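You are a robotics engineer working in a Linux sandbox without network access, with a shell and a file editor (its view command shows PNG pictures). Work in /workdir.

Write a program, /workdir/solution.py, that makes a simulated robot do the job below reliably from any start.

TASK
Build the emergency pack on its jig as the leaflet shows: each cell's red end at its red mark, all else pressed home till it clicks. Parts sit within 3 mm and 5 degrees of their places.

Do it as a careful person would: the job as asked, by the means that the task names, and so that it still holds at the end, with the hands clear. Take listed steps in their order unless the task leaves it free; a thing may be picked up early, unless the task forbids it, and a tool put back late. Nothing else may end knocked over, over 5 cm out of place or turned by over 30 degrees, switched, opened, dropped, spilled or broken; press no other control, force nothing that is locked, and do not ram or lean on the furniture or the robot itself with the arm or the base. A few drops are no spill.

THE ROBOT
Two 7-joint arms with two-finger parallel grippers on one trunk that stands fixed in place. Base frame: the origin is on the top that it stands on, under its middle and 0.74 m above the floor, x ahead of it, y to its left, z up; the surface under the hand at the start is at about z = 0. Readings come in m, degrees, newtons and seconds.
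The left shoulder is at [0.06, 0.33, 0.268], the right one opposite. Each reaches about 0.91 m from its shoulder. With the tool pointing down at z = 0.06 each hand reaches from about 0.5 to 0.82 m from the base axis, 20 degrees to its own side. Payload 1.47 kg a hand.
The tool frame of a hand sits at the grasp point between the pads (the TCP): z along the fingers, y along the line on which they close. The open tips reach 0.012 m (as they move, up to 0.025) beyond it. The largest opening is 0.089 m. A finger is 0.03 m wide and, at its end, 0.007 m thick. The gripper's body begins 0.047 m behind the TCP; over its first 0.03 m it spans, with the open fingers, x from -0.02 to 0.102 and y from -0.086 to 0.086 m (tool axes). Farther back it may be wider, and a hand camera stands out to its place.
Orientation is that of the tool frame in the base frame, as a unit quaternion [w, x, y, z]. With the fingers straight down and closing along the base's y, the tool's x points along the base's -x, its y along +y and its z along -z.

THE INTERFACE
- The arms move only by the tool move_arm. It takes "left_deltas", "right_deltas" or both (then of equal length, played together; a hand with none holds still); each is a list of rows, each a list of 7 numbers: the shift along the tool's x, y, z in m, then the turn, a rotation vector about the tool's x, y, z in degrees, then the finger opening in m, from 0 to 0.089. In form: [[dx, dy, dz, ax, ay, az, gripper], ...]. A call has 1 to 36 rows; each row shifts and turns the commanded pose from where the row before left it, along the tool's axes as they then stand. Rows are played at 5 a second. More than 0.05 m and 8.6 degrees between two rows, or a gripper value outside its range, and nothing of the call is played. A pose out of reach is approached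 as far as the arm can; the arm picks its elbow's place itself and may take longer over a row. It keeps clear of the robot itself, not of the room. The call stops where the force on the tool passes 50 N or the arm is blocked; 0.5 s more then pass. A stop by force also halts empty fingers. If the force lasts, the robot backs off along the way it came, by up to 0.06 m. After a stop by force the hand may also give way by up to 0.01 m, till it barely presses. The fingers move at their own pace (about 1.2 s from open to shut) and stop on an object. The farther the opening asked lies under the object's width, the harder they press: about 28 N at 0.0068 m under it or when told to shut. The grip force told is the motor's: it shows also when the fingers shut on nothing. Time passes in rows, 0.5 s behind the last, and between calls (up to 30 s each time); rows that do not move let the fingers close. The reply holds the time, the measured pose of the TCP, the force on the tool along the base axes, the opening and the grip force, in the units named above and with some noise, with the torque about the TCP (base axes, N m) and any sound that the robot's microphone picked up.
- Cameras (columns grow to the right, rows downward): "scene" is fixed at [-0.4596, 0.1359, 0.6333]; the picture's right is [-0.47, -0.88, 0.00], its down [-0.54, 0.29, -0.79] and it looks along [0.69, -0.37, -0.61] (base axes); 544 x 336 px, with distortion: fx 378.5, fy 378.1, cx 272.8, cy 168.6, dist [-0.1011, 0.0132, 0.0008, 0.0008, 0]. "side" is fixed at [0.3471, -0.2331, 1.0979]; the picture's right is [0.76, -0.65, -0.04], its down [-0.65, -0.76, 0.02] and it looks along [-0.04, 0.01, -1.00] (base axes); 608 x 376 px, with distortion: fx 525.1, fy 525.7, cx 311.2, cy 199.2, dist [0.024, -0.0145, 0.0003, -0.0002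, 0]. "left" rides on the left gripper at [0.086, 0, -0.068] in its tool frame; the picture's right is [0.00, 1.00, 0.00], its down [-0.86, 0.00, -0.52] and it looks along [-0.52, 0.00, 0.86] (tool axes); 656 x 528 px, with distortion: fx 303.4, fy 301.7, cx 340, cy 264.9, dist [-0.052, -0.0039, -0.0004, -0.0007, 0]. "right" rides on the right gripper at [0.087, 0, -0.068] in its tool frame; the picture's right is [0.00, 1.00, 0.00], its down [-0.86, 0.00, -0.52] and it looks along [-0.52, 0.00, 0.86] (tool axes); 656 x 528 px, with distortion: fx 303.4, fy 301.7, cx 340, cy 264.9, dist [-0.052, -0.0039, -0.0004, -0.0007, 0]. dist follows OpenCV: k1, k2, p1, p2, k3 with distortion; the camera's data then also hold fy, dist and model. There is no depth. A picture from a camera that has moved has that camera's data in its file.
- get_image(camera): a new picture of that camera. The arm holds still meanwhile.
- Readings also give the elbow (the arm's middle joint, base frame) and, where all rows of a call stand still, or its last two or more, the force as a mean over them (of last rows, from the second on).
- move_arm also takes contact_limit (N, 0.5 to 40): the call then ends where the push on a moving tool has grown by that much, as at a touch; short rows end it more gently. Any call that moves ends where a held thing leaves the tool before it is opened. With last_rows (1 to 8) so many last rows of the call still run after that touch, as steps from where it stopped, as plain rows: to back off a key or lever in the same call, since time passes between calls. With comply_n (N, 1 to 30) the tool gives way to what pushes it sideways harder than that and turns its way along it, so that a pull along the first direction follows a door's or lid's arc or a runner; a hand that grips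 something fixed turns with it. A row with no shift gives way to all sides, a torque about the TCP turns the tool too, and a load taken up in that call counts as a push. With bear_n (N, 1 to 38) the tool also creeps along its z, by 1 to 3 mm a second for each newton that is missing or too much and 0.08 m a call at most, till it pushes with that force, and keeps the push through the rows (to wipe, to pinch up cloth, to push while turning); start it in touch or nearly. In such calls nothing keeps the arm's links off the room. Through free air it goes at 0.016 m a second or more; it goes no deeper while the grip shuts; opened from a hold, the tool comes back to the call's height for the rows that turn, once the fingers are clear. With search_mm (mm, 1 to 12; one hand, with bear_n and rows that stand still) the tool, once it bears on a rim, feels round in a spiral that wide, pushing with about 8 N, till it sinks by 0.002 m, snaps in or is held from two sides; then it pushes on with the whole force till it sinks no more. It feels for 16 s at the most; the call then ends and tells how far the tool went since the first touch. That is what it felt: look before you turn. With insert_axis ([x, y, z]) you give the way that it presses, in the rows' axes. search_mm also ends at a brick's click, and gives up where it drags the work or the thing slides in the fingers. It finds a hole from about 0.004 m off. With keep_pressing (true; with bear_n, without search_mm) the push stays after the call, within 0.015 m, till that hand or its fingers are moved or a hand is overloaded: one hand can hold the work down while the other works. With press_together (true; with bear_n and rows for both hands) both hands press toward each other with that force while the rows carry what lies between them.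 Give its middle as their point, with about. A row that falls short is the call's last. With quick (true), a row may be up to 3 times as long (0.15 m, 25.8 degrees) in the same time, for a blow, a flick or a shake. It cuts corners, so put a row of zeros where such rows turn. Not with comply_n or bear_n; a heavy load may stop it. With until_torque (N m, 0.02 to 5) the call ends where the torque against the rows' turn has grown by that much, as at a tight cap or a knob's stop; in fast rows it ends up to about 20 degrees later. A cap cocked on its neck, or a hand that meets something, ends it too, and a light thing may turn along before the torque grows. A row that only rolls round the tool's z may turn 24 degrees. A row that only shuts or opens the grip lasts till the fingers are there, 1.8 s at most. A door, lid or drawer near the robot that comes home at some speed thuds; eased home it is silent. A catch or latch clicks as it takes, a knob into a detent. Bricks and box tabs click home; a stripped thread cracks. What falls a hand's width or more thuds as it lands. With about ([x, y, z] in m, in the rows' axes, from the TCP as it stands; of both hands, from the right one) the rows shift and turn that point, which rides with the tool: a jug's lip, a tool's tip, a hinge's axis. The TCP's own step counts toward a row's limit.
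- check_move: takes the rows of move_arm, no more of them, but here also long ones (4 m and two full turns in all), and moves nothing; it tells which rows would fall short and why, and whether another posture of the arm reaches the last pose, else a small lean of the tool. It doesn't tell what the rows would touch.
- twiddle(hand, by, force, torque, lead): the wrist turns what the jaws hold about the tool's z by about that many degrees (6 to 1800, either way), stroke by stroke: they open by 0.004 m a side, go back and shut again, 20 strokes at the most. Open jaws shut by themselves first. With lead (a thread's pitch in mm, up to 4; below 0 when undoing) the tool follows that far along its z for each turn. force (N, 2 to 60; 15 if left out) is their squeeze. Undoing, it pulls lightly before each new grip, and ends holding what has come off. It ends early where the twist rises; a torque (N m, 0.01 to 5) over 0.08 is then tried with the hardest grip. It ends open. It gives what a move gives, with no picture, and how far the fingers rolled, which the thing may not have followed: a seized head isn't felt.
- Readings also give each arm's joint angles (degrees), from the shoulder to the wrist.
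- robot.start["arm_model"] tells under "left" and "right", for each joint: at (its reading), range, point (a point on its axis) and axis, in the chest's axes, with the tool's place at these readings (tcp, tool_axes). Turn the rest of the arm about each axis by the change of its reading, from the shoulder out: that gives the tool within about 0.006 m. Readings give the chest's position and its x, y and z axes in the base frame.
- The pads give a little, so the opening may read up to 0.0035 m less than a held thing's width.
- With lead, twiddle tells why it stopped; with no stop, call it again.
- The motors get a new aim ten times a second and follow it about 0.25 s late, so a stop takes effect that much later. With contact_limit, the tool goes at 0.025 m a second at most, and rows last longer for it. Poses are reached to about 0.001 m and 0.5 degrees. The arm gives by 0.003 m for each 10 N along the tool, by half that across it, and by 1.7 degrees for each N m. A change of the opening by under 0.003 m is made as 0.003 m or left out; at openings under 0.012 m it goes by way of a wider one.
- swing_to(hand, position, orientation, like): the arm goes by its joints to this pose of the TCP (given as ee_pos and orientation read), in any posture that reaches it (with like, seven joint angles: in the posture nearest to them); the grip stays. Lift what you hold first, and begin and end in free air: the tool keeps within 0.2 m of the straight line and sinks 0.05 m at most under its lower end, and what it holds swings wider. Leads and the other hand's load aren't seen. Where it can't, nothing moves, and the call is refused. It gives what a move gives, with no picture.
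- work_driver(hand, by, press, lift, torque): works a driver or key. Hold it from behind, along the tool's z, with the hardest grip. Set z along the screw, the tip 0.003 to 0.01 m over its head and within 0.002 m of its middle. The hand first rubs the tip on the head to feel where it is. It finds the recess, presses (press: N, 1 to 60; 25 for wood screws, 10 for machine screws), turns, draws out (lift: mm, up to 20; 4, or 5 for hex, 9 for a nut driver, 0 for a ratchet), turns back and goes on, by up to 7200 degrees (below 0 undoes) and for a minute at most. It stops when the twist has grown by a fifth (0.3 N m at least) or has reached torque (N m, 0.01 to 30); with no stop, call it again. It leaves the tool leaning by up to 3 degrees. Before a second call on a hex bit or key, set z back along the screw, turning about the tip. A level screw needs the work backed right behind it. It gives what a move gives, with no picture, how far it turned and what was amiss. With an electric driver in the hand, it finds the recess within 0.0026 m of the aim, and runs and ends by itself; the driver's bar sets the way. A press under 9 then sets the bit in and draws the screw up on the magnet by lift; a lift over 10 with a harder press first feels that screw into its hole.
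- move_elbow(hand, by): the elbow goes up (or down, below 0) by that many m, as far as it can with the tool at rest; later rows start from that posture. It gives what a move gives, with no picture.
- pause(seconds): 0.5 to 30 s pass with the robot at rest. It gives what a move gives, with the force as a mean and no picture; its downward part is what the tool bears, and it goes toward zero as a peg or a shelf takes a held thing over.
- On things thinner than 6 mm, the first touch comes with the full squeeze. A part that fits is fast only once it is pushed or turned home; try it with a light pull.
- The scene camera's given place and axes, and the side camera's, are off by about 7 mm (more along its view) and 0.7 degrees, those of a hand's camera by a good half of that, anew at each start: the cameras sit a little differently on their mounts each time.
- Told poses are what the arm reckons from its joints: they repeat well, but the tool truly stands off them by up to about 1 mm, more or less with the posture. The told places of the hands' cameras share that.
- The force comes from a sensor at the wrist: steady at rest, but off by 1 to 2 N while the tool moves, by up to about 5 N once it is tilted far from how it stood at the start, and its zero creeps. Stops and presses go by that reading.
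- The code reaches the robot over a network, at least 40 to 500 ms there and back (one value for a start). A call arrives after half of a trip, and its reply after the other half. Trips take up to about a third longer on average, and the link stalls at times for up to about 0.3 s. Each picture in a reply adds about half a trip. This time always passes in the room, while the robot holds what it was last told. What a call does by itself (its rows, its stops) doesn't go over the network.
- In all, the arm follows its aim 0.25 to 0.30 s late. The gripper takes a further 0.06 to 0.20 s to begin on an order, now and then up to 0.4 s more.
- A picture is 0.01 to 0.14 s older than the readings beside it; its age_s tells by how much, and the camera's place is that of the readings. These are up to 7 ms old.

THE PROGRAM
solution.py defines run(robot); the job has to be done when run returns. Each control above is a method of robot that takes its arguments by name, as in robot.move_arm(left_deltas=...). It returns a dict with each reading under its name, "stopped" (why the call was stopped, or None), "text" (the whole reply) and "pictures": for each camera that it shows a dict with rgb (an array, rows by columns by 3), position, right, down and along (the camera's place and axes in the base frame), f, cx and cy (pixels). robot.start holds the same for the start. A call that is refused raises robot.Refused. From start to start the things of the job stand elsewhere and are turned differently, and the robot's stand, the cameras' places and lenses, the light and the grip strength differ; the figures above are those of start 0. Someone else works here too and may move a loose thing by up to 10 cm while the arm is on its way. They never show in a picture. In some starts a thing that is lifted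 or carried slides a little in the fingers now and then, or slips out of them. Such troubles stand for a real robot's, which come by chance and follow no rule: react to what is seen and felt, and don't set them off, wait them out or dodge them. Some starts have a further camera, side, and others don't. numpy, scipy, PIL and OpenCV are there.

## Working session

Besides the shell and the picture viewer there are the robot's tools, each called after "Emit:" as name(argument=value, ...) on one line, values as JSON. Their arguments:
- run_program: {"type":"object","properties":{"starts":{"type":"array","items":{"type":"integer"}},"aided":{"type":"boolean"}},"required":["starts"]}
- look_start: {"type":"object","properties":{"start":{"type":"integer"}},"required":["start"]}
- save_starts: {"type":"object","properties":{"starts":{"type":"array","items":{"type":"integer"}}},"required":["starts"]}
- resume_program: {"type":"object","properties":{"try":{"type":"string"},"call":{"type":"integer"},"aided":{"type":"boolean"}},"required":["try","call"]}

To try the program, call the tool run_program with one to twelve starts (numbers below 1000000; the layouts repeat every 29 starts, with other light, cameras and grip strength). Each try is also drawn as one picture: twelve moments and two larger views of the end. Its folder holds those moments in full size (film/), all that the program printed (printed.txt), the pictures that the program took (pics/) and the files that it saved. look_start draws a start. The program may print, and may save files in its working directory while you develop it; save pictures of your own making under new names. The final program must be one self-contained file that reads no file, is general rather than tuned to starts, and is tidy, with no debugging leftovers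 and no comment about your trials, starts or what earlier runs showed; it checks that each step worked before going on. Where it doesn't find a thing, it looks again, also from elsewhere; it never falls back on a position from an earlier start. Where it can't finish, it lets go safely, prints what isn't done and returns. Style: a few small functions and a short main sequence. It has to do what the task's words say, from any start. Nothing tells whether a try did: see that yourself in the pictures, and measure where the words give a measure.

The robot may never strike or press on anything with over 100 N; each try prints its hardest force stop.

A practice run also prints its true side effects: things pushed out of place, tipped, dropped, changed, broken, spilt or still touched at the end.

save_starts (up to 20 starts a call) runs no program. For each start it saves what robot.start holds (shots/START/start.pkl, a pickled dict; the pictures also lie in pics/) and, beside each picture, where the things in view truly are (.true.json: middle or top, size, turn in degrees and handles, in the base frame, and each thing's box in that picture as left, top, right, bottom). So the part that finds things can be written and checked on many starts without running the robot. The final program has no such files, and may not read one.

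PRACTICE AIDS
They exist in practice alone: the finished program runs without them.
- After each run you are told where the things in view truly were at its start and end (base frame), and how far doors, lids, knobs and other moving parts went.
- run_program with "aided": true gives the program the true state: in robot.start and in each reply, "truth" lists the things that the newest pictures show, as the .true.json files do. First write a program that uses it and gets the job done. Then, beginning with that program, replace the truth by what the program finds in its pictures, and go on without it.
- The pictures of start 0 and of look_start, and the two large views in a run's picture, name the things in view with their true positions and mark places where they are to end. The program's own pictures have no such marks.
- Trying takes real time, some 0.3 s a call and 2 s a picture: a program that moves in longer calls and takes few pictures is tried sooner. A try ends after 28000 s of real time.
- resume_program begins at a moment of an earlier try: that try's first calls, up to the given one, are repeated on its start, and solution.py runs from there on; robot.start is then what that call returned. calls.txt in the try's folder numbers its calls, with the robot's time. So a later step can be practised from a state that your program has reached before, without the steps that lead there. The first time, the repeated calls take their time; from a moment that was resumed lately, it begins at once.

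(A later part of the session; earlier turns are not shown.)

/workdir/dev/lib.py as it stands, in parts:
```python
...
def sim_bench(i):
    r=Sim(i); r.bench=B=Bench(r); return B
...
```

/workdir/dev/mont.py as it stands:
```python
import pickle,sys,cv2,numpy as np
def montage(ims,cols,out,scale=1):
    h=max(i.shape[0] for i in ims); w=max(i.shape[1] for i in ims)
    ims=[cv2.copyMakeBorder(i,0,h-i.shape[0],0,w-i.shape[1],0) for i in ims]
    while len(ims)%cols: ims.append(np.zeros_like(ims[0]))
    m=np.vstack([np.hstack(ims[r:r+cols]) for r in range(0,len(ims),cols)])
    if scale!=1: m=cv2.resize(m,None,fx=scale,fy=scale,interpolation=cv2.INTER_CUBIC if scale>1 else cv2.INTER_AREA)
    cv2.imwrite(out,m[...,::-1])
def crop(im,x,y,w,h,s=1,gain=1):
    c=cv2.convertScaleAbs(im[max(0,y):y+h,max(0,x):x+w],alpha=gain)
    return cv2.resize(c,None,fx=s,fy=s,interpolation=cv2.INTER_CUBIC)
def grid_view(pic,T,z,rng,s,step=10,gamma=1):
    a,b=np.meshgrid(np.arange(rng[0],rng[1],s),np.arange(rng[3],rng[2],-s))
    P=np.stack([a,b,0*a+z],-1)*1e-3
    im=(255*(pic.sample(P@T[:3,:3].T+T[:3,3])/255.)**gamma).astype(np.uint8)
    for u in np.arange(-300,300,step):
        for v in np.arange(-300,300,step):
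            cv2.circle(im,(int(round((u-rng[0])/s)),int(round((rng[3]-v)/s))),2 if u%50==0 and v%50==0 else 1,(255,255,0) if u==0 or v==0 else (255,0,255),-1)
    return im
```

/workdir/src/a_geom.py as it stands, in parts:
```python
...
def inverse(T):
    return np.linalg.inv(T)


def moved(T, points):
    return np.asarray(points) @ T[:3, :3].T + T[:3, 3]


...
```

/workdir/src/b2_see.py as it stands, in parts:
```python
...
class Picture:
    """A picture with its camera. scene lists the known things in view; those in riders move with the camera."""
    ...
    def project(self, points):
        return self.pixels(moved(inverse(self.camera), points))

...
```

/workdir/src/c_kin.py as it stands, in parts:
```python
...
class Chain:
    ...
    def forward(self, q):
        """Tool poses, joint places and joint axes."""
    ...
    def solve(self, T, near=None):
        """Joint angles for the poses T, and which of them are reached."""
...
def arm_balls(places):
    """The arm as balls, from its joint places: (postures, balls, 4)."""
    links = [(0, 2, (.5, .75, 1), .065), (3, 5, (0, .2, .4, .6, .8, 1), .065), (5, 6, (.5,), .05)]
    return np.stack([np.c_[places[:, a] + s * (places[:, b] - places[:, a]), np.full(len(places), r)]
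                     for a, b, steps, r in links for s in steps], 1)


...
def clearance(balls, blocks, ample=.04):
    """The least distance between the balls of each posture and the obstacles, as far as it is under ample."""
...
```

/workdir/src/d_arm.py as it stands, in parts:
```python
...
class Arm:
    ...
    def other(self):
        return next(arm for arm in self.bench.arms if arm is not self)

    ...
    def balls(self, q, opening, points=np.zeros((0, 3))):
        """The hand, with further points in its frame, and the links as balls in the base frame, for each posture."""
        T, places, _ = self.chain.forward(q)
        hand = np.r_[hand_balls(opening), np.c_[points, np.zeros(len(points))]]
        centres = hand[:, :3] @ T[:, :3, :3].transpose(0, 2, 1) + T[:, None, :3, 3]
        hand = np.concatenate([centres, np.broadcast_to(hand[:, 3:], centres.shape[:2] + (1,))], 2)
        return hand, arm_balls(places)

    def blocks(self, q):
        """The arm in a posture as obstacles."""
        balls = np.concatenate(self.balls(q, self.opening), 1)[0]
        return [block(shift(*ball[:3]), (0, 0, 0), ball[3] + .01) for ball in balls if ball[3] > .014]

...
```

```bash
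cd /workdir; cat dev/build.py dev/hooks.py dev/lib.py dev/ed.py dev/nolog.py dev/plantest.py dev/probe.py r; ls runs
```

```text
"""build.py [final] [resume=RUN:CALL] [stop=N] [extra=file]"""
import sys,glob,pickle,zlib,base64,re
opts=dict((a.split('=')+[''])[:2] for a in sys.argv[1:])
s=''.join(open(f).read() for f in sorted(glob.glob('/workdir/src/*.py'))).rstrip()+'\n'
if 'final' in opts:
    s=''.join(l for l in s.splitlines(True) if not l.rstrip().endswith('#dev'))
else:
    if 'extra' in opts: s+='\n\n'+open(opts['extra']).read()
    s+=open('/workdir/dev/hooks.py').read()
    if 'resume' in opts:
        r,c=opts['resume'].split(':'); D=pickle.load(open(glob.glob(f'/workdir/runs/{r}*/dev.pkl')[0],'rb'))
        c=int(c)
        if c not in D['states']:
            g=D['states'][max(k for k in D['states'] if k<=c)] if any(k<=c for k in D['states']) else D['start']
            D['states'][c]=dict([p for p in D['pics'] if p['call']==c][0],seen=g['seen'],bare=g['bare'])
        s+=f"\nDEV['resume'] = {base64.b64encode(zlib.compress(pickle.dumps((int(c),D['states'][int(c)]))))!r}\n"
    if 'maxfail' in opts: s+=f"DEV['maxfail'] = {opts['maxfail']}\n"
    if 'stop' in opts: s+=f"DEV['stop'] = {opts['stop']}\n"
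compile(s,'solution.py','exec')
open('/workdir/solution.py','w').write(s); print(len(s.splitlines()),'lines')


# ---------------------------------------------------------------- dev hooks
import pickle, time, base64, zlib, traceback
np.set_printoptions(suppress=True, linewidth=200)
DEV = dict(calls=0, pics=[], states={}, truth=None, t=0., resume=None, stop=99)
ALL = {k.name: k for k in (*KINDS, JIG, LEAFLET)}


LOG = open('log.txt', 'w', buffering=1)


def log(*a):
    print(f"[{DEV['calls']}]", *[np.round(v, 2) if isinstance(v, (float, np.ndarray, np.floating)) else v for v in a], file=LOG)


def pack(t):
    return t and (t.kind.name, t.pose.copy(), t.distance, t.score, t.sure)


def unpack(p):
    if p is None:
        return None
    t = Thing(ALL[p[0]], *p[1:4]); t.sure = p[4]
    return t


def dump(bench, grids=True):
    return dict(jig=pack(bench.jig), leaflet=pack(bench.leaflet), loose=[pack(t) for t in bench.loose], seated=[pack(t) for t in bench.seated],
                seen=bench.seen.copy() if grids else None, bare=bench.bare.copy() if grids else None, failures=bench.failures,
                arms=[dict({k: getattr(a, k) for k in ('opening', 'held', 'rest', 'correction', 'mount', 'q', 'pose', 'aim', 'width', 'chain_data', 'holding', 'clicked')}, load=pack(a.load)) for a in bench.arms])


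def restore(robot, s):
    bench = object.__new__(globals().get('_Bench', Bench))
    bench.robot, bench.arms = robot, []
    for name, d in zip(('left', 'right'), s['arms']):
        a = Arm.__new__(Arm); a.__dict__.update(d); a.robot, a.name, a.bench, a.load = robot, name, bench, unpack(d['load'])
        a.aim = d.get('aim', a.pose); a.holding = d.get('holding', a.width); a.clicked = d.get('clicked', False); a.chain = Chain(*a.chain_data); bench.arms.append(a)
    bench.stand = stand_blocks([arm.chain.foot for arm in bench.arms])
    bench.grid = np.stack(np.meshgrid(*[np.arange(SQUARE / 2 - half, half, SQUARE) for half in BENCH], [0]), -1)[:, :, 0]
    bench.jig, bench.leaflet, bench.failures, bench.seen, bench.bare = unpack(s['jig']), unpack(s['leaflet']), s['failures'], s['seen'], s['bare']
    bench.doubts = []
    bench.loose, bench.seated = [unpack(p) for p in s['loose']], [unpack(p) for p in s['seated']]
    return bench


def log_picture(arm, picture):
    DEV['pics'].append(dict(dump(arm.bench, False), call=DEV['calls'], arm=arm.name))


def log_swing(arm, q, reply):
    if reply['stopped'] or abs(arm.q - q).max() > .3:
        log('SWING', arm.name, np.degrees(arm.q - q), reply["stopped"])


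def notes(reply):
    skip = ('time_s', 'left_', 'right_', 'chest', 'truth', 'left joints', 'right joints', 'stops so far')
    return ' | '.join(l for l in reply['text'].split('\n') if l.strip() and not l.startswith(skip)).replace('the force on the tool changed by as much as was asked; the commanded pose now lies on the row\'s line, as far along as the tool got', 'touch')[:420]


def log_move(arm, rows, options, reply):
    extra = notes(reply)
    log('   ', arm.name[0], len(rows), np.sum(rows, 0)[:3] * 1e3, {k: v for k, v in options.items() if k not in ('insert_axis', 'comply_n')} or '', 'z', arm.pose[2, 3] * 1e3, 'e', ((inverse(arm.aim) @ arm.pose)[:3, 3] * 1e3).round(1),
        'F', arm.force, 'w', arm.width * 1e3, reply[arm.name + '_grasp_force'], extra)


def log_things(bench):
    log('things', ' '.join(f"{t.kind.name[:4]}({t.middle[0]*1e3:.0f},{t.middle[1]*1e3:.0f},{t.score:.2f})" for t in bench.loose if not getattr(t, 'told', 0)))
    for t in bench.loose:
        t.told = 1


def log_guesses(guesses):
    log('guess', ' '.join(f"{t.kind.name[:4]}:{t.score:.2f}/{t.pose[2,2]:.0f}/{heading(t.pose[:,2]):.0f}" for t in guesses[:4]))


def log_truth(bench, thing):
    truth = DEV['truth']
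    truth = truth.get('things') if isinstance(truth, dict) else truth
    if truth:
        t = min(truth, key=lambda t: np.linalg.norm(np.subtract(t['centre'], thing.middle)))
        log('truth', t['name'], (np.subtract(t['centre'], thing.middle)) * 1e3, 'yaw', t['yaw'], heading(thing.pose[:, 0]), 'tilt', t.get('tilt'))


def log_plan(bench, thing, plan):
    log('plan', thing.kind.name, plan.purpose, plan.arm.name, plan.cost, 'at', thing.middle * 1e3, 'pitch', np.degrees(np.arcsin((plan.pose @ plan.grasp)[2, 0])), '' if plan.goal is None else plan.goal[:3, 3] * 1e3)


def log_failure(bench, trouble):
    DEV['fails'] = DEV.get('fails', 0) + 1
    DEV['states'][DEV['calls']] = dump(bench)
    log('FAILURE', DEV['fails'], trouble)
    if DEV['fails'] >= DEV.get('maxfail', 99):
        raise SystemExit


def log_state(bench):
    DEV['states'][DEV['calls']] = dump(bench)
    log('STATE', len(bench.seated), STEPS[len(bench.seated)][0].name, 't', DEV['t'], 'cpu', time.process_time())
    if len(bench.seated) >= DEV['stop']:
        raise SystemExit


class Counted:
    def __init__(self, robot):
        self.robot = robot

    def __getattr__(self, name):
        f = getattr(self.robot, name)
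        if name in ('start', 'Refused'):
            return f

        def call(**k):
            reply = f(**k)
            DEV['calls'] += 1
            DEV['t'] = reply.get('time_s', DEV['t'])
            DEV['truth'] = reply.get('truth') or DEV['truth']
            return reply
        return call


_run, _prepare, _arm_init = run, prepare, Arm.__init__


def _init(self, robot, name, bench):
    self.chain_data = robot.start['arm_model'][name], np.array(robot.start['chest position'])
    _arm_init(self, robot, name, bench)


Arm.__init__ = _init


_Bench = Bench


def prepare(bench):
    if not DEV['resume']:
        _prepare(bench)


def Bench(robot):
    if DEV['resume']:
        DEV['calls'], s = pickle.loads(zlib.decompress(base64.b64decode(DEV['resume'])))
        DEV['start'] = s
        return restore(robot, s)
    return _Bench(robot)


def run(robot):
    try:
        _run(Counted(robot))
    except SystemExit:
        pass
    except Exception:
        print(traceback.format_exc()); log(traceback.format_exc())
    log('END t', DEV['t'], 'cpu', time.process_time()); print('calls', DEV['calls'], 't', DEV['t'], 'cpu', round(time.process_time()))
    pickle.dump(DEV, open('dev.pkl', 'wb'))
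import sys,pickle,time,glob,json,os; sys.path.insert(0,'/workdir/dev'); sys.path.insert(0,'/workdir')
from mont import *
import lay
for f in sorted(glob.glob('/workdir/src/*.py')): exec(compile(open(f).read(),f,'exec'))
def paint(pic): return (PALETTE[pic.classes]).astype(np.uint8)
def draw(im,pic,thing,col=(255,0,255),s=1,off=(0,0)):
    L=inverse(pic.camera)@thing.pose; pts,n,ch=outline(pic,thing,L)
    for p in pic.pixels(moved(L,pts)): cv2.circle(im,tuple(int(v) for v in np.round(((p-off+.5)*s-.5)*16)),12,col,-1,cv2.LINE_AA,4)
    return im
def zoom(pic,things,s=3,pad=20,gamma=1,around=None):
    px=np.concatenate([pic.project(moved(t.pose,t.kind.shape.frame())) for t in (around or things)])
    lo=np.clip(px.min(0)-pad,0,600).astype(int); hi=np.clip(px.max(0)+pad,10,700).astype(int)
    im=cv2.resize((255*(pic.rgb[lo[1]:hi[1],lo[0]:hi[0]].clip(0,255)/255)**gamma).astype(np.uint8),None,fx=s,fy=s,interpolation=cv2.INTER_CUBIC)
    for t,c in zip(things,[(255,0,255),(0,255,255),(255,255,0)]*9): draw(im,pic,t,c,s,lo)
    return im
exec(open('/workdir/dev/nolog.py').read())
class Fake:
    class Refused(Exception): pass
    def __init__(s,i): s.start=pickle.load(open(f'/workdir/shots/{i}/start.pkl','rb'))
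def true_jig(i):
    cells=[t for t in lay.truth(i) if 'cell' in t['name']]
    return shift(*np.mean([t['centre'] for t in cells],0)[:2])@turn(z=cells[0]['yaw'])@shift(-.255,.11)
def true_leaflet(i):
    t=[t for t in lay.truth(i) if 'leaf' in t['name']][0]
    return shift(*t['centre'][:2])@turn(z=t['yaw'])@shift(y=-.0965)
class Sim(Fake):
    """kinematics only"""
    def __init__(s,i): Fake.__init__(s,i); s.state={k:v for k,v in s.start.items() if k!='pictures'}; s.state['stopped']=None; s.n=0
    def put(s,hand,q):
        T=s.bench.arms[hand=='right'].chain.forward(q)[0][0]; x,y,z,w=Rotation.from_matrix(T[:3,:3]).as_quat()
        s.state.update({hand+'_ee_pos':T[:3,3],hand+'_orientation':[w,x,y,z],hand+'_joint angles':np.degrees(q)}); return s.state
    def swing_to(s,hand,position,orientation,like): s.n+=1; return s.put(hand,np.radians(like))
    def move_arm(s,left_deltas=None,right_deltas=None,**k):
        hand='left' if left_deltas else 'right'; a=s.bench.arms[hand=='right']; T=a.pose
        for r in left_deltas or right_deltas: T=T@shift(*r[:3])@turn(*r[3:6])
        s.state[hand+'_opening']=r[6]
        return s.put(hand,a.chain.solve(T,a.q)[0][0])
def sim_bench(i):
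    r=Sim(i); r.bench=B=Bench(r); return B
KEY={'case':CASE,'board':BOARD,'fuse':FUSE,'relay':RELAY,'green lamp':GREEN,'orange':ORANGE,'cord':CORD,'cell':CELL,'lid':LID,'cover':COVER,'lens':LENS,'button':BUTTON}
def kind_of(n): return next((k for s,k in KEY.items() if s in n),None)
def true_bench(i,rng=None):
    B=sim_bench(i); B.jig=Thing(JIG,true_jig(i)); B.leaflet=Thing(LEAFLET,true_leaflet(i)@LEAN); B.make_room()
    for t in lay.truth(i):
        k=kind_of(t['name'])
        if k:
            rest=k.rests[1 if k is FUSE else 2 if k in(GREEN,ORANGE,CORD) else 0]
            B.loose.append(Thing(k,shift(*t['centre'][:2])@turn(z=t['yaw']+(rng.integers(4)*90 if rng and k.socket else 0))@rest))
    sq=B.squares; balls=np.c_[sq.reshape(-1,3),np.zeros(B.bare.size)][:,None]
    B.bare=(clearance(balls,[t.block() for t in B.things]+B.tall).reshape(B.bare.shape)>.01)&(abs(B.grid[...,0])<.5)&(abs(B.grid[...,1]+.05)<.3); B.seen[:]=True
    return B
_h={}; _src=open('/workdir/dev/hooks.py').read(); exec(_src[:_src.index('LOG =')]+_src[_src.index('def pack('):_src.index('def log_picture(')])
class Run:
    def __init__(s,r):
        s.dir=glob.glob(f'/workdir/runs/{int(r):03d}_*')[0]; s.D=pickle.load(open(s.dir+'/dev.pkl','rb'))
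        s.files=[f for f in sorted(glob.glob(s.dir+'/pics/*.png')) if not os.path.basename(f).startswith('000')]
        s.files.sort(key=lambda f:int(os.path.basename(f).split('_')[0])); s.files=s.files[-len(s.D['pics']):]
        s.calls=[p['call'] for p in s.D['pics']]
    def data(s,call):
        f=s.files[s.calls.index(call)]; d=json.load(open(f[:-4]+'.json')); d['rgb']=cv2.imread(f)[...,::-1].copy(); return d
    def get(s,call,dress=True):
        st=s.D['pics'][s.calls.index(call)]; B=restore(None,st); arm=B.arms[st['arm']=='right']
        B.seen,B.bare=np.zeros((2,*B.grid.shape[:2]),bool)
        pic=Picture(s.data(call),arm.correction)
        if dress: B.dress(pic,arm)
        return B,arm,pic
def full(pic,things,s=1):
    im=cv2.resize(pic.rgb.clip(0,255).astype(np.uint8),None,fx=s,fy=s,interpolation=cv2.INTER_CUBIC)
    for t,c in zip(things,[(255,0,255),(0,255,255),(255,255,0)]*9): draw(im,pic,t,c,s)
    return im
def sub(p,*pairs):
    p=p if p.startswith(('/','dev/')) else '/workdir/src/'+p
    s=open(p).read()
    for a,b in pairs:
        assert a in s,(p,a)
        s=s.replace(a,b)
    open(p,'w').write(s)
def log(*a): print(*[np.round(v,2) if isinstance(v,(float,np.ndarray)) else v for v in a])
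def log_picture(*a): pass
def log_swing(*a): pass
def log_move(*a): pass
def log_things(*a): pass
def log_guesses(*a): pass
def log_truth(*a): pass
def log_state(*a): pass
def log_failure(*a): pass
def log_plan(*a): pass
import sys
from lib import *
Arm.picture=lambda self:None
def test(i,seed=0,verbose=False):
    B=true_bench(i,np.random.default_rng(seed) if seed else None); out=[]; t0=time.process_time()
    for st in STEPS:
        B.failures=0; seat=B.parent(st).pose@st.seat; s=st.kind.name[:4]+':'
        thing=next((t for t in B.loose if t.kind is st.kind),None)
        if thing is None:
            B.seated.append(Thing(st.kind,seat)); continue
        for n in range(5):
            stage='look'
            try:
                for a in B.arms:
                    if a.load: a.load=None
                B.close_look(thing)
                stage='plan'; plan=choose_plan(B,thing,seat); arm=plan.arm
                stage='take'; arm.other.park(); arm.grip(plan.width+SLACK); thing.pose=plan.pose; hover(arm,thing.pose@plan.grasp,LIFT)
                arm.opening=0.; arm.load,arm.held,arm.holding=thing,inverse(plan.grasp),0; B.loose.remove(thing); B.bare|=B.footprint(thing)
                try:
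                    if plan.goal is None:
                        stage='seat'; top=max(moved(t.pose,t.kind.shape.corners)[:,2].max() for t in (B.jig,*B.seated))
                        hover(arm,seat@plan.grasp,top+.012-seat[2,3]); arm.load=None; thing.pose=seat; B.seated.append(thing); s+=f'S{arm.name[0]}{plan.cost:.0f}'; break
                    stage='put'; hover(arm,plan.goal@plan.grasp,LIFT)
                except Trouble:
                    B.loose.append(thing); raise
                arm.load=None; B.loose.append(thing); g=plan.goal
                tip=plan.purpose=='tip'
                if tip:
                    T=g@plan.grasp@turn(y=90+(TIP_TO-TIP_FROM))@inverse(plan.grasp); T=resting(thing.kind.shape,T)[0]
                    thing.pose=shift(*moved(g,thing.kind.shape.middle)[:2])@T
                else: thing.pose=g
                s+=('T' if tip else 'M')+arm.name[0]+('' if tip else f'({np.degrees(np.arcsin((g@plan.grasp)[2,0])):.0f})')
            except Trouble as e:
                B.failures+=1; s+=f'[{stage}]'
                if verbose: print(st.kind.name,stage,e,thing.middle.round(3))
        else:
            s+='FAIL'; B.loose.remove(thing); thing.pose=seat; B.seated.append(thing)
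        out.append(s)
    print(i,' '.join(o for o in out if verbose or '[' in o or 'M' in o or o[-1] not in '012'),'swings',B.robot.n,'cpu',round(time.process_time()-t0),flush=True)
if __name__=='__main__':
    for i in sys.argv[2:]: test(int(i),int(sys.argv[1]))
def prepare(bench):
    import re
    bench.find_jig(); bench.make_room(); out=[]
    def ray(arm, start, way, tag, n=35, step=.008):
        D=inverse(arm.aim)@start
        rows=[[*D[:3,3].tolist(),*rotation_vector(D).tolist(),.03]]+[[*(start[:3,:3].T@np.multiply(way,step)).tolist(),0,0,0,.03]]*n
        r=bench.robot.check_move(**{arm.name+'_deltas':rows})['text']
        m=re.search(r'\(row (\d+): (.*?); short by ([\d.]+) m',r)
        end=shift(*np.multiply(way,(int(m[1])-1)*step-float(m[3])))@start if m else None
        out.append((arm.name,start,way,end,r,arm.q,arm.other.q,tag))
        log(arm.name,tag,(np.linalg.norm(end[:2,3]-left.chain.foot).round(3),m[1],m[2]) if m else r[:100])
    left,arm=bench.arms
    hover(arm,shift(.35,0,.15)@down(230),.05); arm.grip(.03)
    for q1 in (-20,-70,-115,-160):
        q=left.rest.copy(); q[0]=np.radians(q1); left.swing_once(q)
        for az in (-85,-60,-35):
            way=-turn(z=az)[:3,0]
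            for lean,z in ((0,.03),(0,.15),(25,.03),(50,.03)):
                ray(arm,shift(*left.chain.foot,z)@shift(*-way*(.27 if az>-40 else .3))@down(az,-lean),way,(q1,az,lean,z),30)
    left.swing_once(left.rest); arm.park(); arm=left
    hover(arm,shift(.4,.33,.15)@down(180),.05); arm.grip(.03)
    for lean in (20,30,40,50,60):
        for off in (0,30):
            way=-turn(z=0)[:3,0]
            ray(arm,shift(*left.chain.foot,.02)@shift(*-way*.3)@down(180+off,lean),way,('own, camera under',lean,off),32)
    hover(arm,shift(.4,.33,.15)@down(90,0),.05)
    hover(arm,shift(.4,.33,.15)@down(20,-40),.05)
    for lean in (20,30,40,50,60):
        for off in (0,30,60):
            way=-turn(z=0)[:3,0]
            ray(arm,shift(*left.chain.foot,.02)@shift(*-way*.3)@down(off,-lean),way,('own',lean,off),32)
    pickle.dump(out,open('probe.pkl','wb'))
    raise SystemExit
#!/bin/bash
cd /workdir; cat > /tmp/t_$$.py; OMP_NUM_THREADS=1 PYTHONPATH=$PYTHONPATH:/workdir/dev python3 /tmp/t_$$.py "$@"
003_start8
004_start8
005_start4
006_start4
007_start23
008_start25
009_start15
010_start15
011_start15
012_start15
013_start15
014_start15
015_start15
016_start15
017_start15
018_start15
019_start15
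020_start0
020_start12
020_start14
021_start14
022_start15
023_start15
```

View /workdir/start0/pics/000_scene.png

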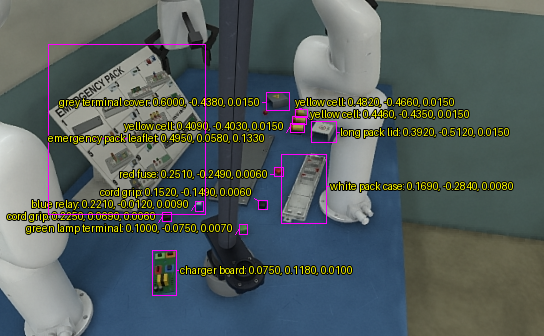

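```bash
cd /workdir; ls runs/020_start14 runs/020_start14/film; cat lay.py; ./r <<'E'
import pickle,numpy as np
np.set_printoptions(suppress=True,linewidth=200,precision=3)
P=pickle.load(open('/workdir/runs/023_start15/probe.pkl','rb'))
print(len(P))
for p in P[:3]: print(p[4])
from lib import *
B=sim_bench(0)
for a in B.arms: print(a.chain.points, np.degrees(a.chain.limits))
E
```

```text
runs/020_start14:
calls.txt
dev.pkl
film
film.png
log.txt
pics
printed.txt
solution.py

runs/020_start14/film:
00_0s.png
01_52s.png
02_89s.png
03_146s.png
04_207s.png
05_320s.png
06_441s.png
07_643s.png
08_750s.png
09_925s.png
10_1084s.png
11_1313s.png
import json,glob,sys
def truth(i):
    T={}
    for f in glob.glob(f'shots/{i}/pics/*.true.json'):
        for t in json.load(open(f))['things']:
            T[(t['name'],tuple(t['centre']))]=t
    return sorted(T.values(),key=lambda t:t['name'])
if __name__=='__main__':
    names={}
    for i in range(29):
        for t in truth(i):
            names.setdefault(t['name'],[]).append((i,t))
    for n,l in names.items():
        print(n, set(tuple(t['size']) for i,t in l), set(k for i,t in l for k in t))
        print('   ',' '.join(f"{i}:({t['centre'][0]:.2f},{t['centre'][1]:.2f},{t['yaw']:.0f},t{t['tilt']})" for i,t in l))
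73
right hand would fall short: row 1, 17, 18, 19, 20, 21, 22, 23, 24, 25, 26, 27, 28, 29, 30, 31 (row 1: the arm would meet the robot's body; short by 0.007 m and 1.0 degrees; no clear posture reaches the last pose from here)
right hand would fall short: row 10, 11, 12, 13, 14, 15, 16, 17, 18, 19, 20, 21, 22, 23, 24, 25, 26, 27, 28, 29, 30, 31 (row 10: the arm would meet the other arm; short by 0.008 m and 0.0 degrees; no clear posture reaches the last pose from here)
right hand would fall short: row 1, 2, 3, 4, 5, 6, 7, 8, 9, 10, 11, 12, 13, 14, 15, 16, 17, 18, 19, 20, 21, 22, 23, 24, 25, 26, 27, 28, 29, 30, 31 (row 1: the arm would meet the robot's body; short by 0.014 m and 2.0 degrees; no clear posture reaches the last pose from here)
[[ 0.06   0.33   0.268]
 [ 0.06   0.33   0.268]
 [ 0.087  0.299  0.558]
 [ 0.12   0.258  0.55 ]
 [ 0.337 -0.017  0.548]
 [ 0.337 -0.017  0.548]
 [ 0.384 -0.077  0.451]] [[-175.  175.]
 [-116.  118.]
 [-175.  175.]
 [  -3.  181.]
 [-175.  175.]
 [ -95.  178.]
 [-175.  175.]]
[[ 0.06  -0.33   0.268]
 [ 0.06  -0.33   0.268]
 [-0.001 -0.226  0.535]
 [ 0.038 -0.254  0.555]
 [ 0.313 -0.473  0.565]
 [ 0.313 -0.473  0.565]
 [ 0.371 -0.523  0.468]] [[-175.  175.]
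 [-116.  118.]
 [-175.  175.]
 [  -3.  181.]
 [-175.  175.]
 [ -95.  178.]
 [-175.  175.]]
```

```bash
cd /workdir; ./r <<'E'
import pickle,numpy as np,re
np.set_printoptions(suppress=True,linewidth=200,precision=3)
P=pickle.load(open('/workdir/runs/023_start15/probe.pkl','rb'))
from lib import *
B=sim_bench(15); L,R=B.arms
foot=L.chain.foot
for name,start,way,end,text,q,oq,tag in P:
    if end is None: print(tag,'free'); continue
    m=re.search(r'\(row (\d+): (.*?); short by ([\d.]+) m and ([\d.]+)',text)
    a=B.arms[name=='right']
    qq,ok=a.chain.solve([end])
    hand,links=a.balls(qq,.03); balls=np.concatenate([hand,links[:,2:]],1)
    r=np.linalg.norm(balls[0,:,:2]-foot,axis=1)-balls[0,:,3]
    z=balls[0,:,2]
    bands=[(r[(z>lo)&(z<=hi)].min() if ((z>lo)&(z<=hi)).any() else np.nan) for lo,hi in ((-.1,.05),(.05,.1),(.1,.16),(.16,.24),(.24,.34))]
    d=clearance(balls,B.stand,.2)[0]; o=clearance(balls,a.other.blocks(oq),.2)[0]
    print(name[0],tag,m[1],m[2][-10:],m[3],m[4],'tcp %.3f'%np.linalg.norm(end[:2,3]-foot),np.array(bands),'stand %.3f other %.3f'%(d,o),ok)
E
```

```text
r (-20, -85, 0, 0.03) 1 bot's body 0.007 1.0 tcp 0.307 [0.292 0.28  0.192 0.26  0.263] stand -0.033 other 0.200 [ True]
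r (-20, -85, 0, 0.15) 10  other arm 0.008 0.0 tcp 0.236 [  nan   nan 0.222 0.121 0.154] stand 0.024 other 0.110 [ True]
r (-20, -85, 25, 0.03) 1 bot's body 0.014 2.0 tcp 0.314 [0.29  0.315 0.242 0.339 0.378] stand -0.032 other 0.200 [ True]
r (-20, -85, 50, 0.03) 1 bot's body 0.014 3.0 tcp 0.314 [0.286 0.329 0.295 0.435 0.425] stand -0.020 other 0.200 [ True]
r (-20, -60, 0, 0.03) 18  other arm 0.01 0.0 tcp 0.174 [0.16  0.147 0.059 0.127 0.13 ] stand 0.009 other 0.107 [ True]
r (-20, -60, 0, 0.15) 10  other arm 0.011 0.0 tcp 0.239 [  nan   nan 0.225 0.124 0.157] stand 0.027 other 0.136 [ True]
r (-20, -60, 25, 0.03) 23 bot's body 0.004 0.0 tcp 0.128 [0.105 0.129 0.056 0.153 0.183] stand 0.006 other 0.150 [ True]
r (-20, -60, 50, 0.03) 28 bot's body 0.011 0.0 tcp 0.095 [0.068 0.114 0.076 0.179 0.227] stand 0.007 other 0.166 [ True]
r (-20, -35, 0, 0.03) 13 bot's body 0.004 0.0 tcp 0.178 [0.164 0.151 0.063 0.131 0.134] stand 0.013 other 0.126 [ True]
r (-20, -35, 0, 0.15) 11  other arm 0.011 0.0 tcp 0.201 [  nan   nan 0.187 0.086 0.119] stand -0.010 other 0.118 [ True]
r (-20, -35, 25, 0.03) 19 bot's body 0.007 0.0 tcp 0.133 [0.11  0.134 0.061 0.158 0.169] stand 0.011 other 0.153 [ True]
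r (-20, -35, 50, 0.03) 23 bot's body 0.006 0.0 tcp 0.100 [0.073 0.119 0.081 0.187 0.226] stand 0.012 other 0.191 [ True]
r (-70, -85, 0, 0.03) 1 bot's body 0.007 1.0 tcp 0.307 [0.292 0.28  0.192 0.26  0.263] stand -0.033 other 0.165 [ True]
r (-70, -85, 0, 0.15) 18  other arm 0.008 0.0 tcp 0.172 [  nan   nan 0.158 0.057 0.09 ] stand -0.038 other 0.004 [ True]
r (-70, -85, 25, 0.03) 1 bot's body 0.014 2.0 tcp 0.314 [0.29  0.315 0.242 0.339 0.378] stand -0.032 other 0.200 [ True]
r (-70, -85, 50, 0.03) 1 bot's body 0.014 3.0 tcp 0.314 [0.286 0.329 0.295 0.435 0.425] stand -0.020 other 0.200 [ True]
r (-70, -60, 0, 0.03) 18 bot's body 0.01 0.0 tcp 0.174 [0.16  0.147 0.059 0.127 0.13 ] stand 0.009 other 0.069 [ True]
r (-70, -60, 0, 0.15) 15  other arm 0.003 0.0 tcp 0.191 [  nan   nan 0.177 0.076 0.109] stand -0.020 other 0.043 [ True]
r (-70, -60, 25, 0.03) 23 bot's body 0.004 0.0 tcp 0.128 [0.105 0.129 0.056 0.153 0.183] stand 0.006 other 0.114 [ True]
r (-70, -60, 50, 0.03) 28 bot's body 0.011 0.0 tcp 0.095 [0.068 0.114 0.076 0.179 0.227] stand 0.007 other 0.130 [ True]
r (-70, -35, 0, 0.03) 13  other arm 0.006 0.0 tcp 0.180 [0.166 0.153 0.065 0.133 0.136] stand 0.015 other 0.091 [ True]
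r (-70, -35, 0, 0.15) 6  other arm 0.006 0.0 tcp 0.236 [  nan   nan 0.222 0.121 0.154] stand 0.024 other 0.103 [ True]
r (-70, -35, 25, 0.03) 19 bot's body 0.007 0.0 tcp 0.133 [0.11  0.134 0.061 0.158 0.169] stand 0.011 other 0.114 [ True]
r (-70, -35, 50, 0.03) 23 bot's body 0.006 0.0 tcp 0.100 [0.073 0.119 0.081 0.187 0.226] stand 0.012 other 0.153 [ True]
r (-115, -85, 0, 0.03) 1 bot's body 0.007 1.0 tcp 0.307 [0.292 0.28  0.192 0.26  0.263] stand -0.033 other 0.162 [ True]
r (-115, -85, 0, 0.15) 18  other arm 0.01 0.0 tcp 0.174 [  nan   nan 0.16  0.059 0.092] stand -0.036 other -0.001 [ True]
r (-115, -85, 25, 0.03) 1 bot's body 0.014 2.0 tcp 0.314 [0.29  0.315 0.242 0.339 0.378] stand -0.032 other 0.200 [ True]
r (-115, -85, 50, 0.03) 1 bot's body 0.014 3.0 tcp 0.314 [0.286 0.329 0.295 0.435 0.425] stand -0.020 other 0.200 [ True]
r (-115, -60, 0, 0.03) 18 bot's body 0.01 0.0 tcp 0.174 [0.16  0.147 0.059 0.127 0.13 ] stand 0.009 other 0.050 [ True]
r (-115, -60, 0, 0.15) 19  other arm 0.01 0.0 tcp 0.166 [  nan   nan 0.152 0.051 0.084] stand -0.043 other -0.011 [ True]
r (-115, -60, 25, 0.03) 23 bot's body 0.004 0.0 tcp 0.128 [0.105 0.129 0.056 0.153 0.183] stand 0.006 other 0.106 [ True]
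r (-115, -60, 50, 0.03) 28 bot's body 0.011 0.0 tcp 0.095 [0.068 0.114 0.076 0.179 0.227] stand 0.007 other 0.118 [ True]
r (-115, -35, 0, 0.03) 13 bot's body 0.004 0.0 tcp 0.178 [0.164 0.151 0.063 0.131 0.134] stand 0.013 other 0.061 [ True]
r (-115, -35, 0, 0.15) 13  other arm 0.005 0.0 tcp 0.179 [  nan   nan 0.165 0.064 0.097] stand -0.031 other 0.018 [ True]
r (-115, -35, 25, 0.03) 19 bot's body 0.007 0.0 tcp 0.133 [0.11  0.134 0.061 0.158 0.169] stand 0.011 other 0.091 [ True]
r (-115, -35, 50, 0.03) 23 bot's body 0.006 0.0 tcp 0.100 [0.073 0.119 0.081 0.187 0.226] stand 0.012 other 0.131 [ True]
r (-160, -85, 0, 0.03) 1 bot's body 0.007 1.0 tcp 0.307 [0.292 0.28  0.192 0.26  0.263] stand -0.033 other 0.188 [ True]
r (-160, -85, 0, 0.15) 17  other arm 0.005 0.0 tcp 0.177 [  nan   nan 0.163 0.062 0.095] stand -0.033 other 0.037 [ True]
r (-160, -85, 25, 0.03) 1 bot's body 0.014 2.0 tcp 0.314 [0.29  0.315 0.242 0.339 0.378] stand -0.032 other 0.200 [ True]
r (-160, -85, 50, 0.03) 1 bot's body 0.014 3.0 tcp 0.314 [0.286 0.329 0.295 0.435 0.425] stand -0.020 other 0.200 [ True]
r (-160, -60, 0, 0.03) 18 bot's body 0.01 0.0 tcp 0.174 [0.16  0.147 0.059 0.127 0.13 ] stand 0.009 other 0.058 [ True]
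r (-160, -60, 0, 0.15) 17  other arm 0.005 0.0 tcp 0.177 [  nan   nan 0.163 0.062 0.095] stand -0.033 other 0.016 [ True]
r (-160, -60, 25, 0.03) 23 bot's body 0.004 0.0 tcp 0.128 [0.105 0.129 0.056 0.153 0.183] stand 0.006 other 0.120 [ True]
r (-160, -60, 50, 0.03) 28 bot's body 0.011 0.0 tcp 0.095 [0.068 0.114 0.076 0.179 0.227] stand 0.007 other 0.132 [ True]
r (-160, -35, 0, 0.03) 13 bot's body 0.004 0.0 tcp 0.178 [0.164 0.151 0.063 0.131 0.134] stand 0.013 other 0.052 [ True]
r (-160, -35, 0, 0.15) 14  other arm 0.006 0.0 tcp 0.172 [  nan   nan 0.158 0.057 0.09 ] stand -0.038 other -0.007 [ True]
r (-160, -35, 25, 0.03) 19 bot's body 0.007 0.0 tcp 0.133 [0.11  0.134 0.061 0.158 0.169] stand 0.011 other 0.095 [ True]
r (-160, -35, 50, 0.03) 23 bot's body 0.006 0.0 tcp 0.100 [0.073 0.119 0.081 0.187 0.226] stand 0.012 other 0.136 [ True]
l ('own, camera under', 20, 0) 27 bot's body 0.005 0.0 tcp 0.097 [0.143 0.145 0.121 0.125 0.074] stand -0.062 other 0.200 [False]
l ('own, camera under', 20, 30) 26 bot's body 0.004 0.0 tcp 0.104 [0.141 0.145 0.125 0.128 0.075] stand -0.061 other 0.200 [False]
l ('own, camera under', 30, 0) 28 bot's body 0.008 0.0 tcp 0.092 [0.068 0.098 0.082 0.108 0.045] stand -0.053 other 0.200 [ True]
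l ('own, camera under', 30, 30) 27 bot's body 0.01 0.0 tcp 0.102 [0.07  0.093 0.088 0.112 0.048] stand -0.050 other 0.200 [ True]
l ('own, camera under', 40, 0) 28 bot's body 0.007 0.0 tcp 0.091 [0.065 0.106 0.098 0.139 0.092] stand -0.018 other 0.200 [ True]
l ('own, camera under', 40, 30) 27 bot's body 0.009 0.0 tcp 0.101 [0.067 0.104 0.103 0.142 0.094] stand -0.016 other 0.200 [ True]
l ('own, camera under', 50, 0) 28 bot's body 0.006 0.0 tcp 0.090 [0.063 0.114 0.114 0.165 0.135] stand -0.001 other 0.200 [ True]
l ('own, camera under', 50, 30) 26 bot's body 0.003 0.0 tcp 0.103 [0.068 0.113 0.12  0.169 0.139] stand 0.004 other 0.200 [ True]
l ('own, camera under', 60, 0) 28 bot's body 0.008 0.0 tcp 0.092 [0.065 0.122 0.131 0.203 0.149] stand 0.002 other 0.200 [ True]
l ('own, camera under', 60, 30) 26 bot's body 0.003 0.0 tcp 0.103 [0.067 0.12  0.135 0.205 0.151] stand 0.005 other 0.200 [ True]
l ('own', 20, 0) 21 bot's body 0.008 0.0 tcp 0.148 [0.126 0.144 0.066 0.135 0.07 ] stand -0.032 other 0.200 [ True]
l ('own', 20, 30) 22 bot's body 0.003 0.0 tcp 0.135 [0.116 0.126 0.074 0.118 0.042] stand -0.053 other 0.200 [False]
l ('own', 20, 60) 24 bot's body 0.009 0.0 tcp 0.125 [0.16  0.15  0.143 0.124 0.076] stand -0.061 other 0.200 [False]
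l ('own', 30, 0) 24 bot's body 0.008 0.0 tcp 0.124 [0.1   0.13  0.062 0.145 0.093] stand -0.015 other 0.200 [ True]
l ('own', 30, 30) 24 bot's body 0.005 0.0 tcp 0.121 [0.089 0.11  0.067 0.13  0.07 ] stand -0.034 other 0.200 [ True]
l ('own', 30, 60) 25 bot's body 0.01 0.0 tcp 0.118 [0.099 0.096 0.09  0.113 0.045] stand -0.052 other 0.200 [False]
l ('own', 40, 0) 26 bot's body 0.004 0.0 tcp 0.104 [0.077 0.119 0.064 0.152 0.105] stand -0.007 other 0.200 [False]
l ('own', 40, 30) 26 bot's body 0.007 0.0 tcp 0.107 [0.073 0.109 0.07  0.147 0.099] stand -0.012 other 0.200 [False]
l ('own', 40, 60) 26 bot's body 0.01 0.0 tcp 0.110 [0.079 0.083 0.081 0.126 0.076] stand -0.031 other 0.200 [ True]
l ('own', 50, 0) 28 bot's body 0.005 0.0 tcp 0.089 [0.062 0.113 0.07  0.17  0.144] stand -0.002 other 0.200 [ True]
l ('own', 50, 30) 27 bot's body 0.01 0.0 tcp 0.102 [0.067 0.112 0.083 0.167 0.138] stand 0.003 other 0.200 [ True]
l ('own', 50, 60) 26 bot's body 0.008 0.0 tcp 0.108 [0.076 0.086 0.091 0.147 0.119] stand 0.003 other 0.200 [False]
l ('own', 60, 0) 28 bot's body 0.007 0.0 tcp 0.091 [0.064 0.121 0.094 0.211 0.165] stand 0.001 other 0.200 [ True]
l ('own', 60, 30) 27 bot's body 0.011 0.0 tcp 0.103 [0.067 0.12  0.103 0.206 0.161] stand 0.005 other 0.200 [ True]
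l ('own', 60, 60) 26 bot's body 0.007 0.0 tcp 0.107 [0.075 0.099 0.1   0.176 0.138] stand 0.011 other 0.200 [ True]
```

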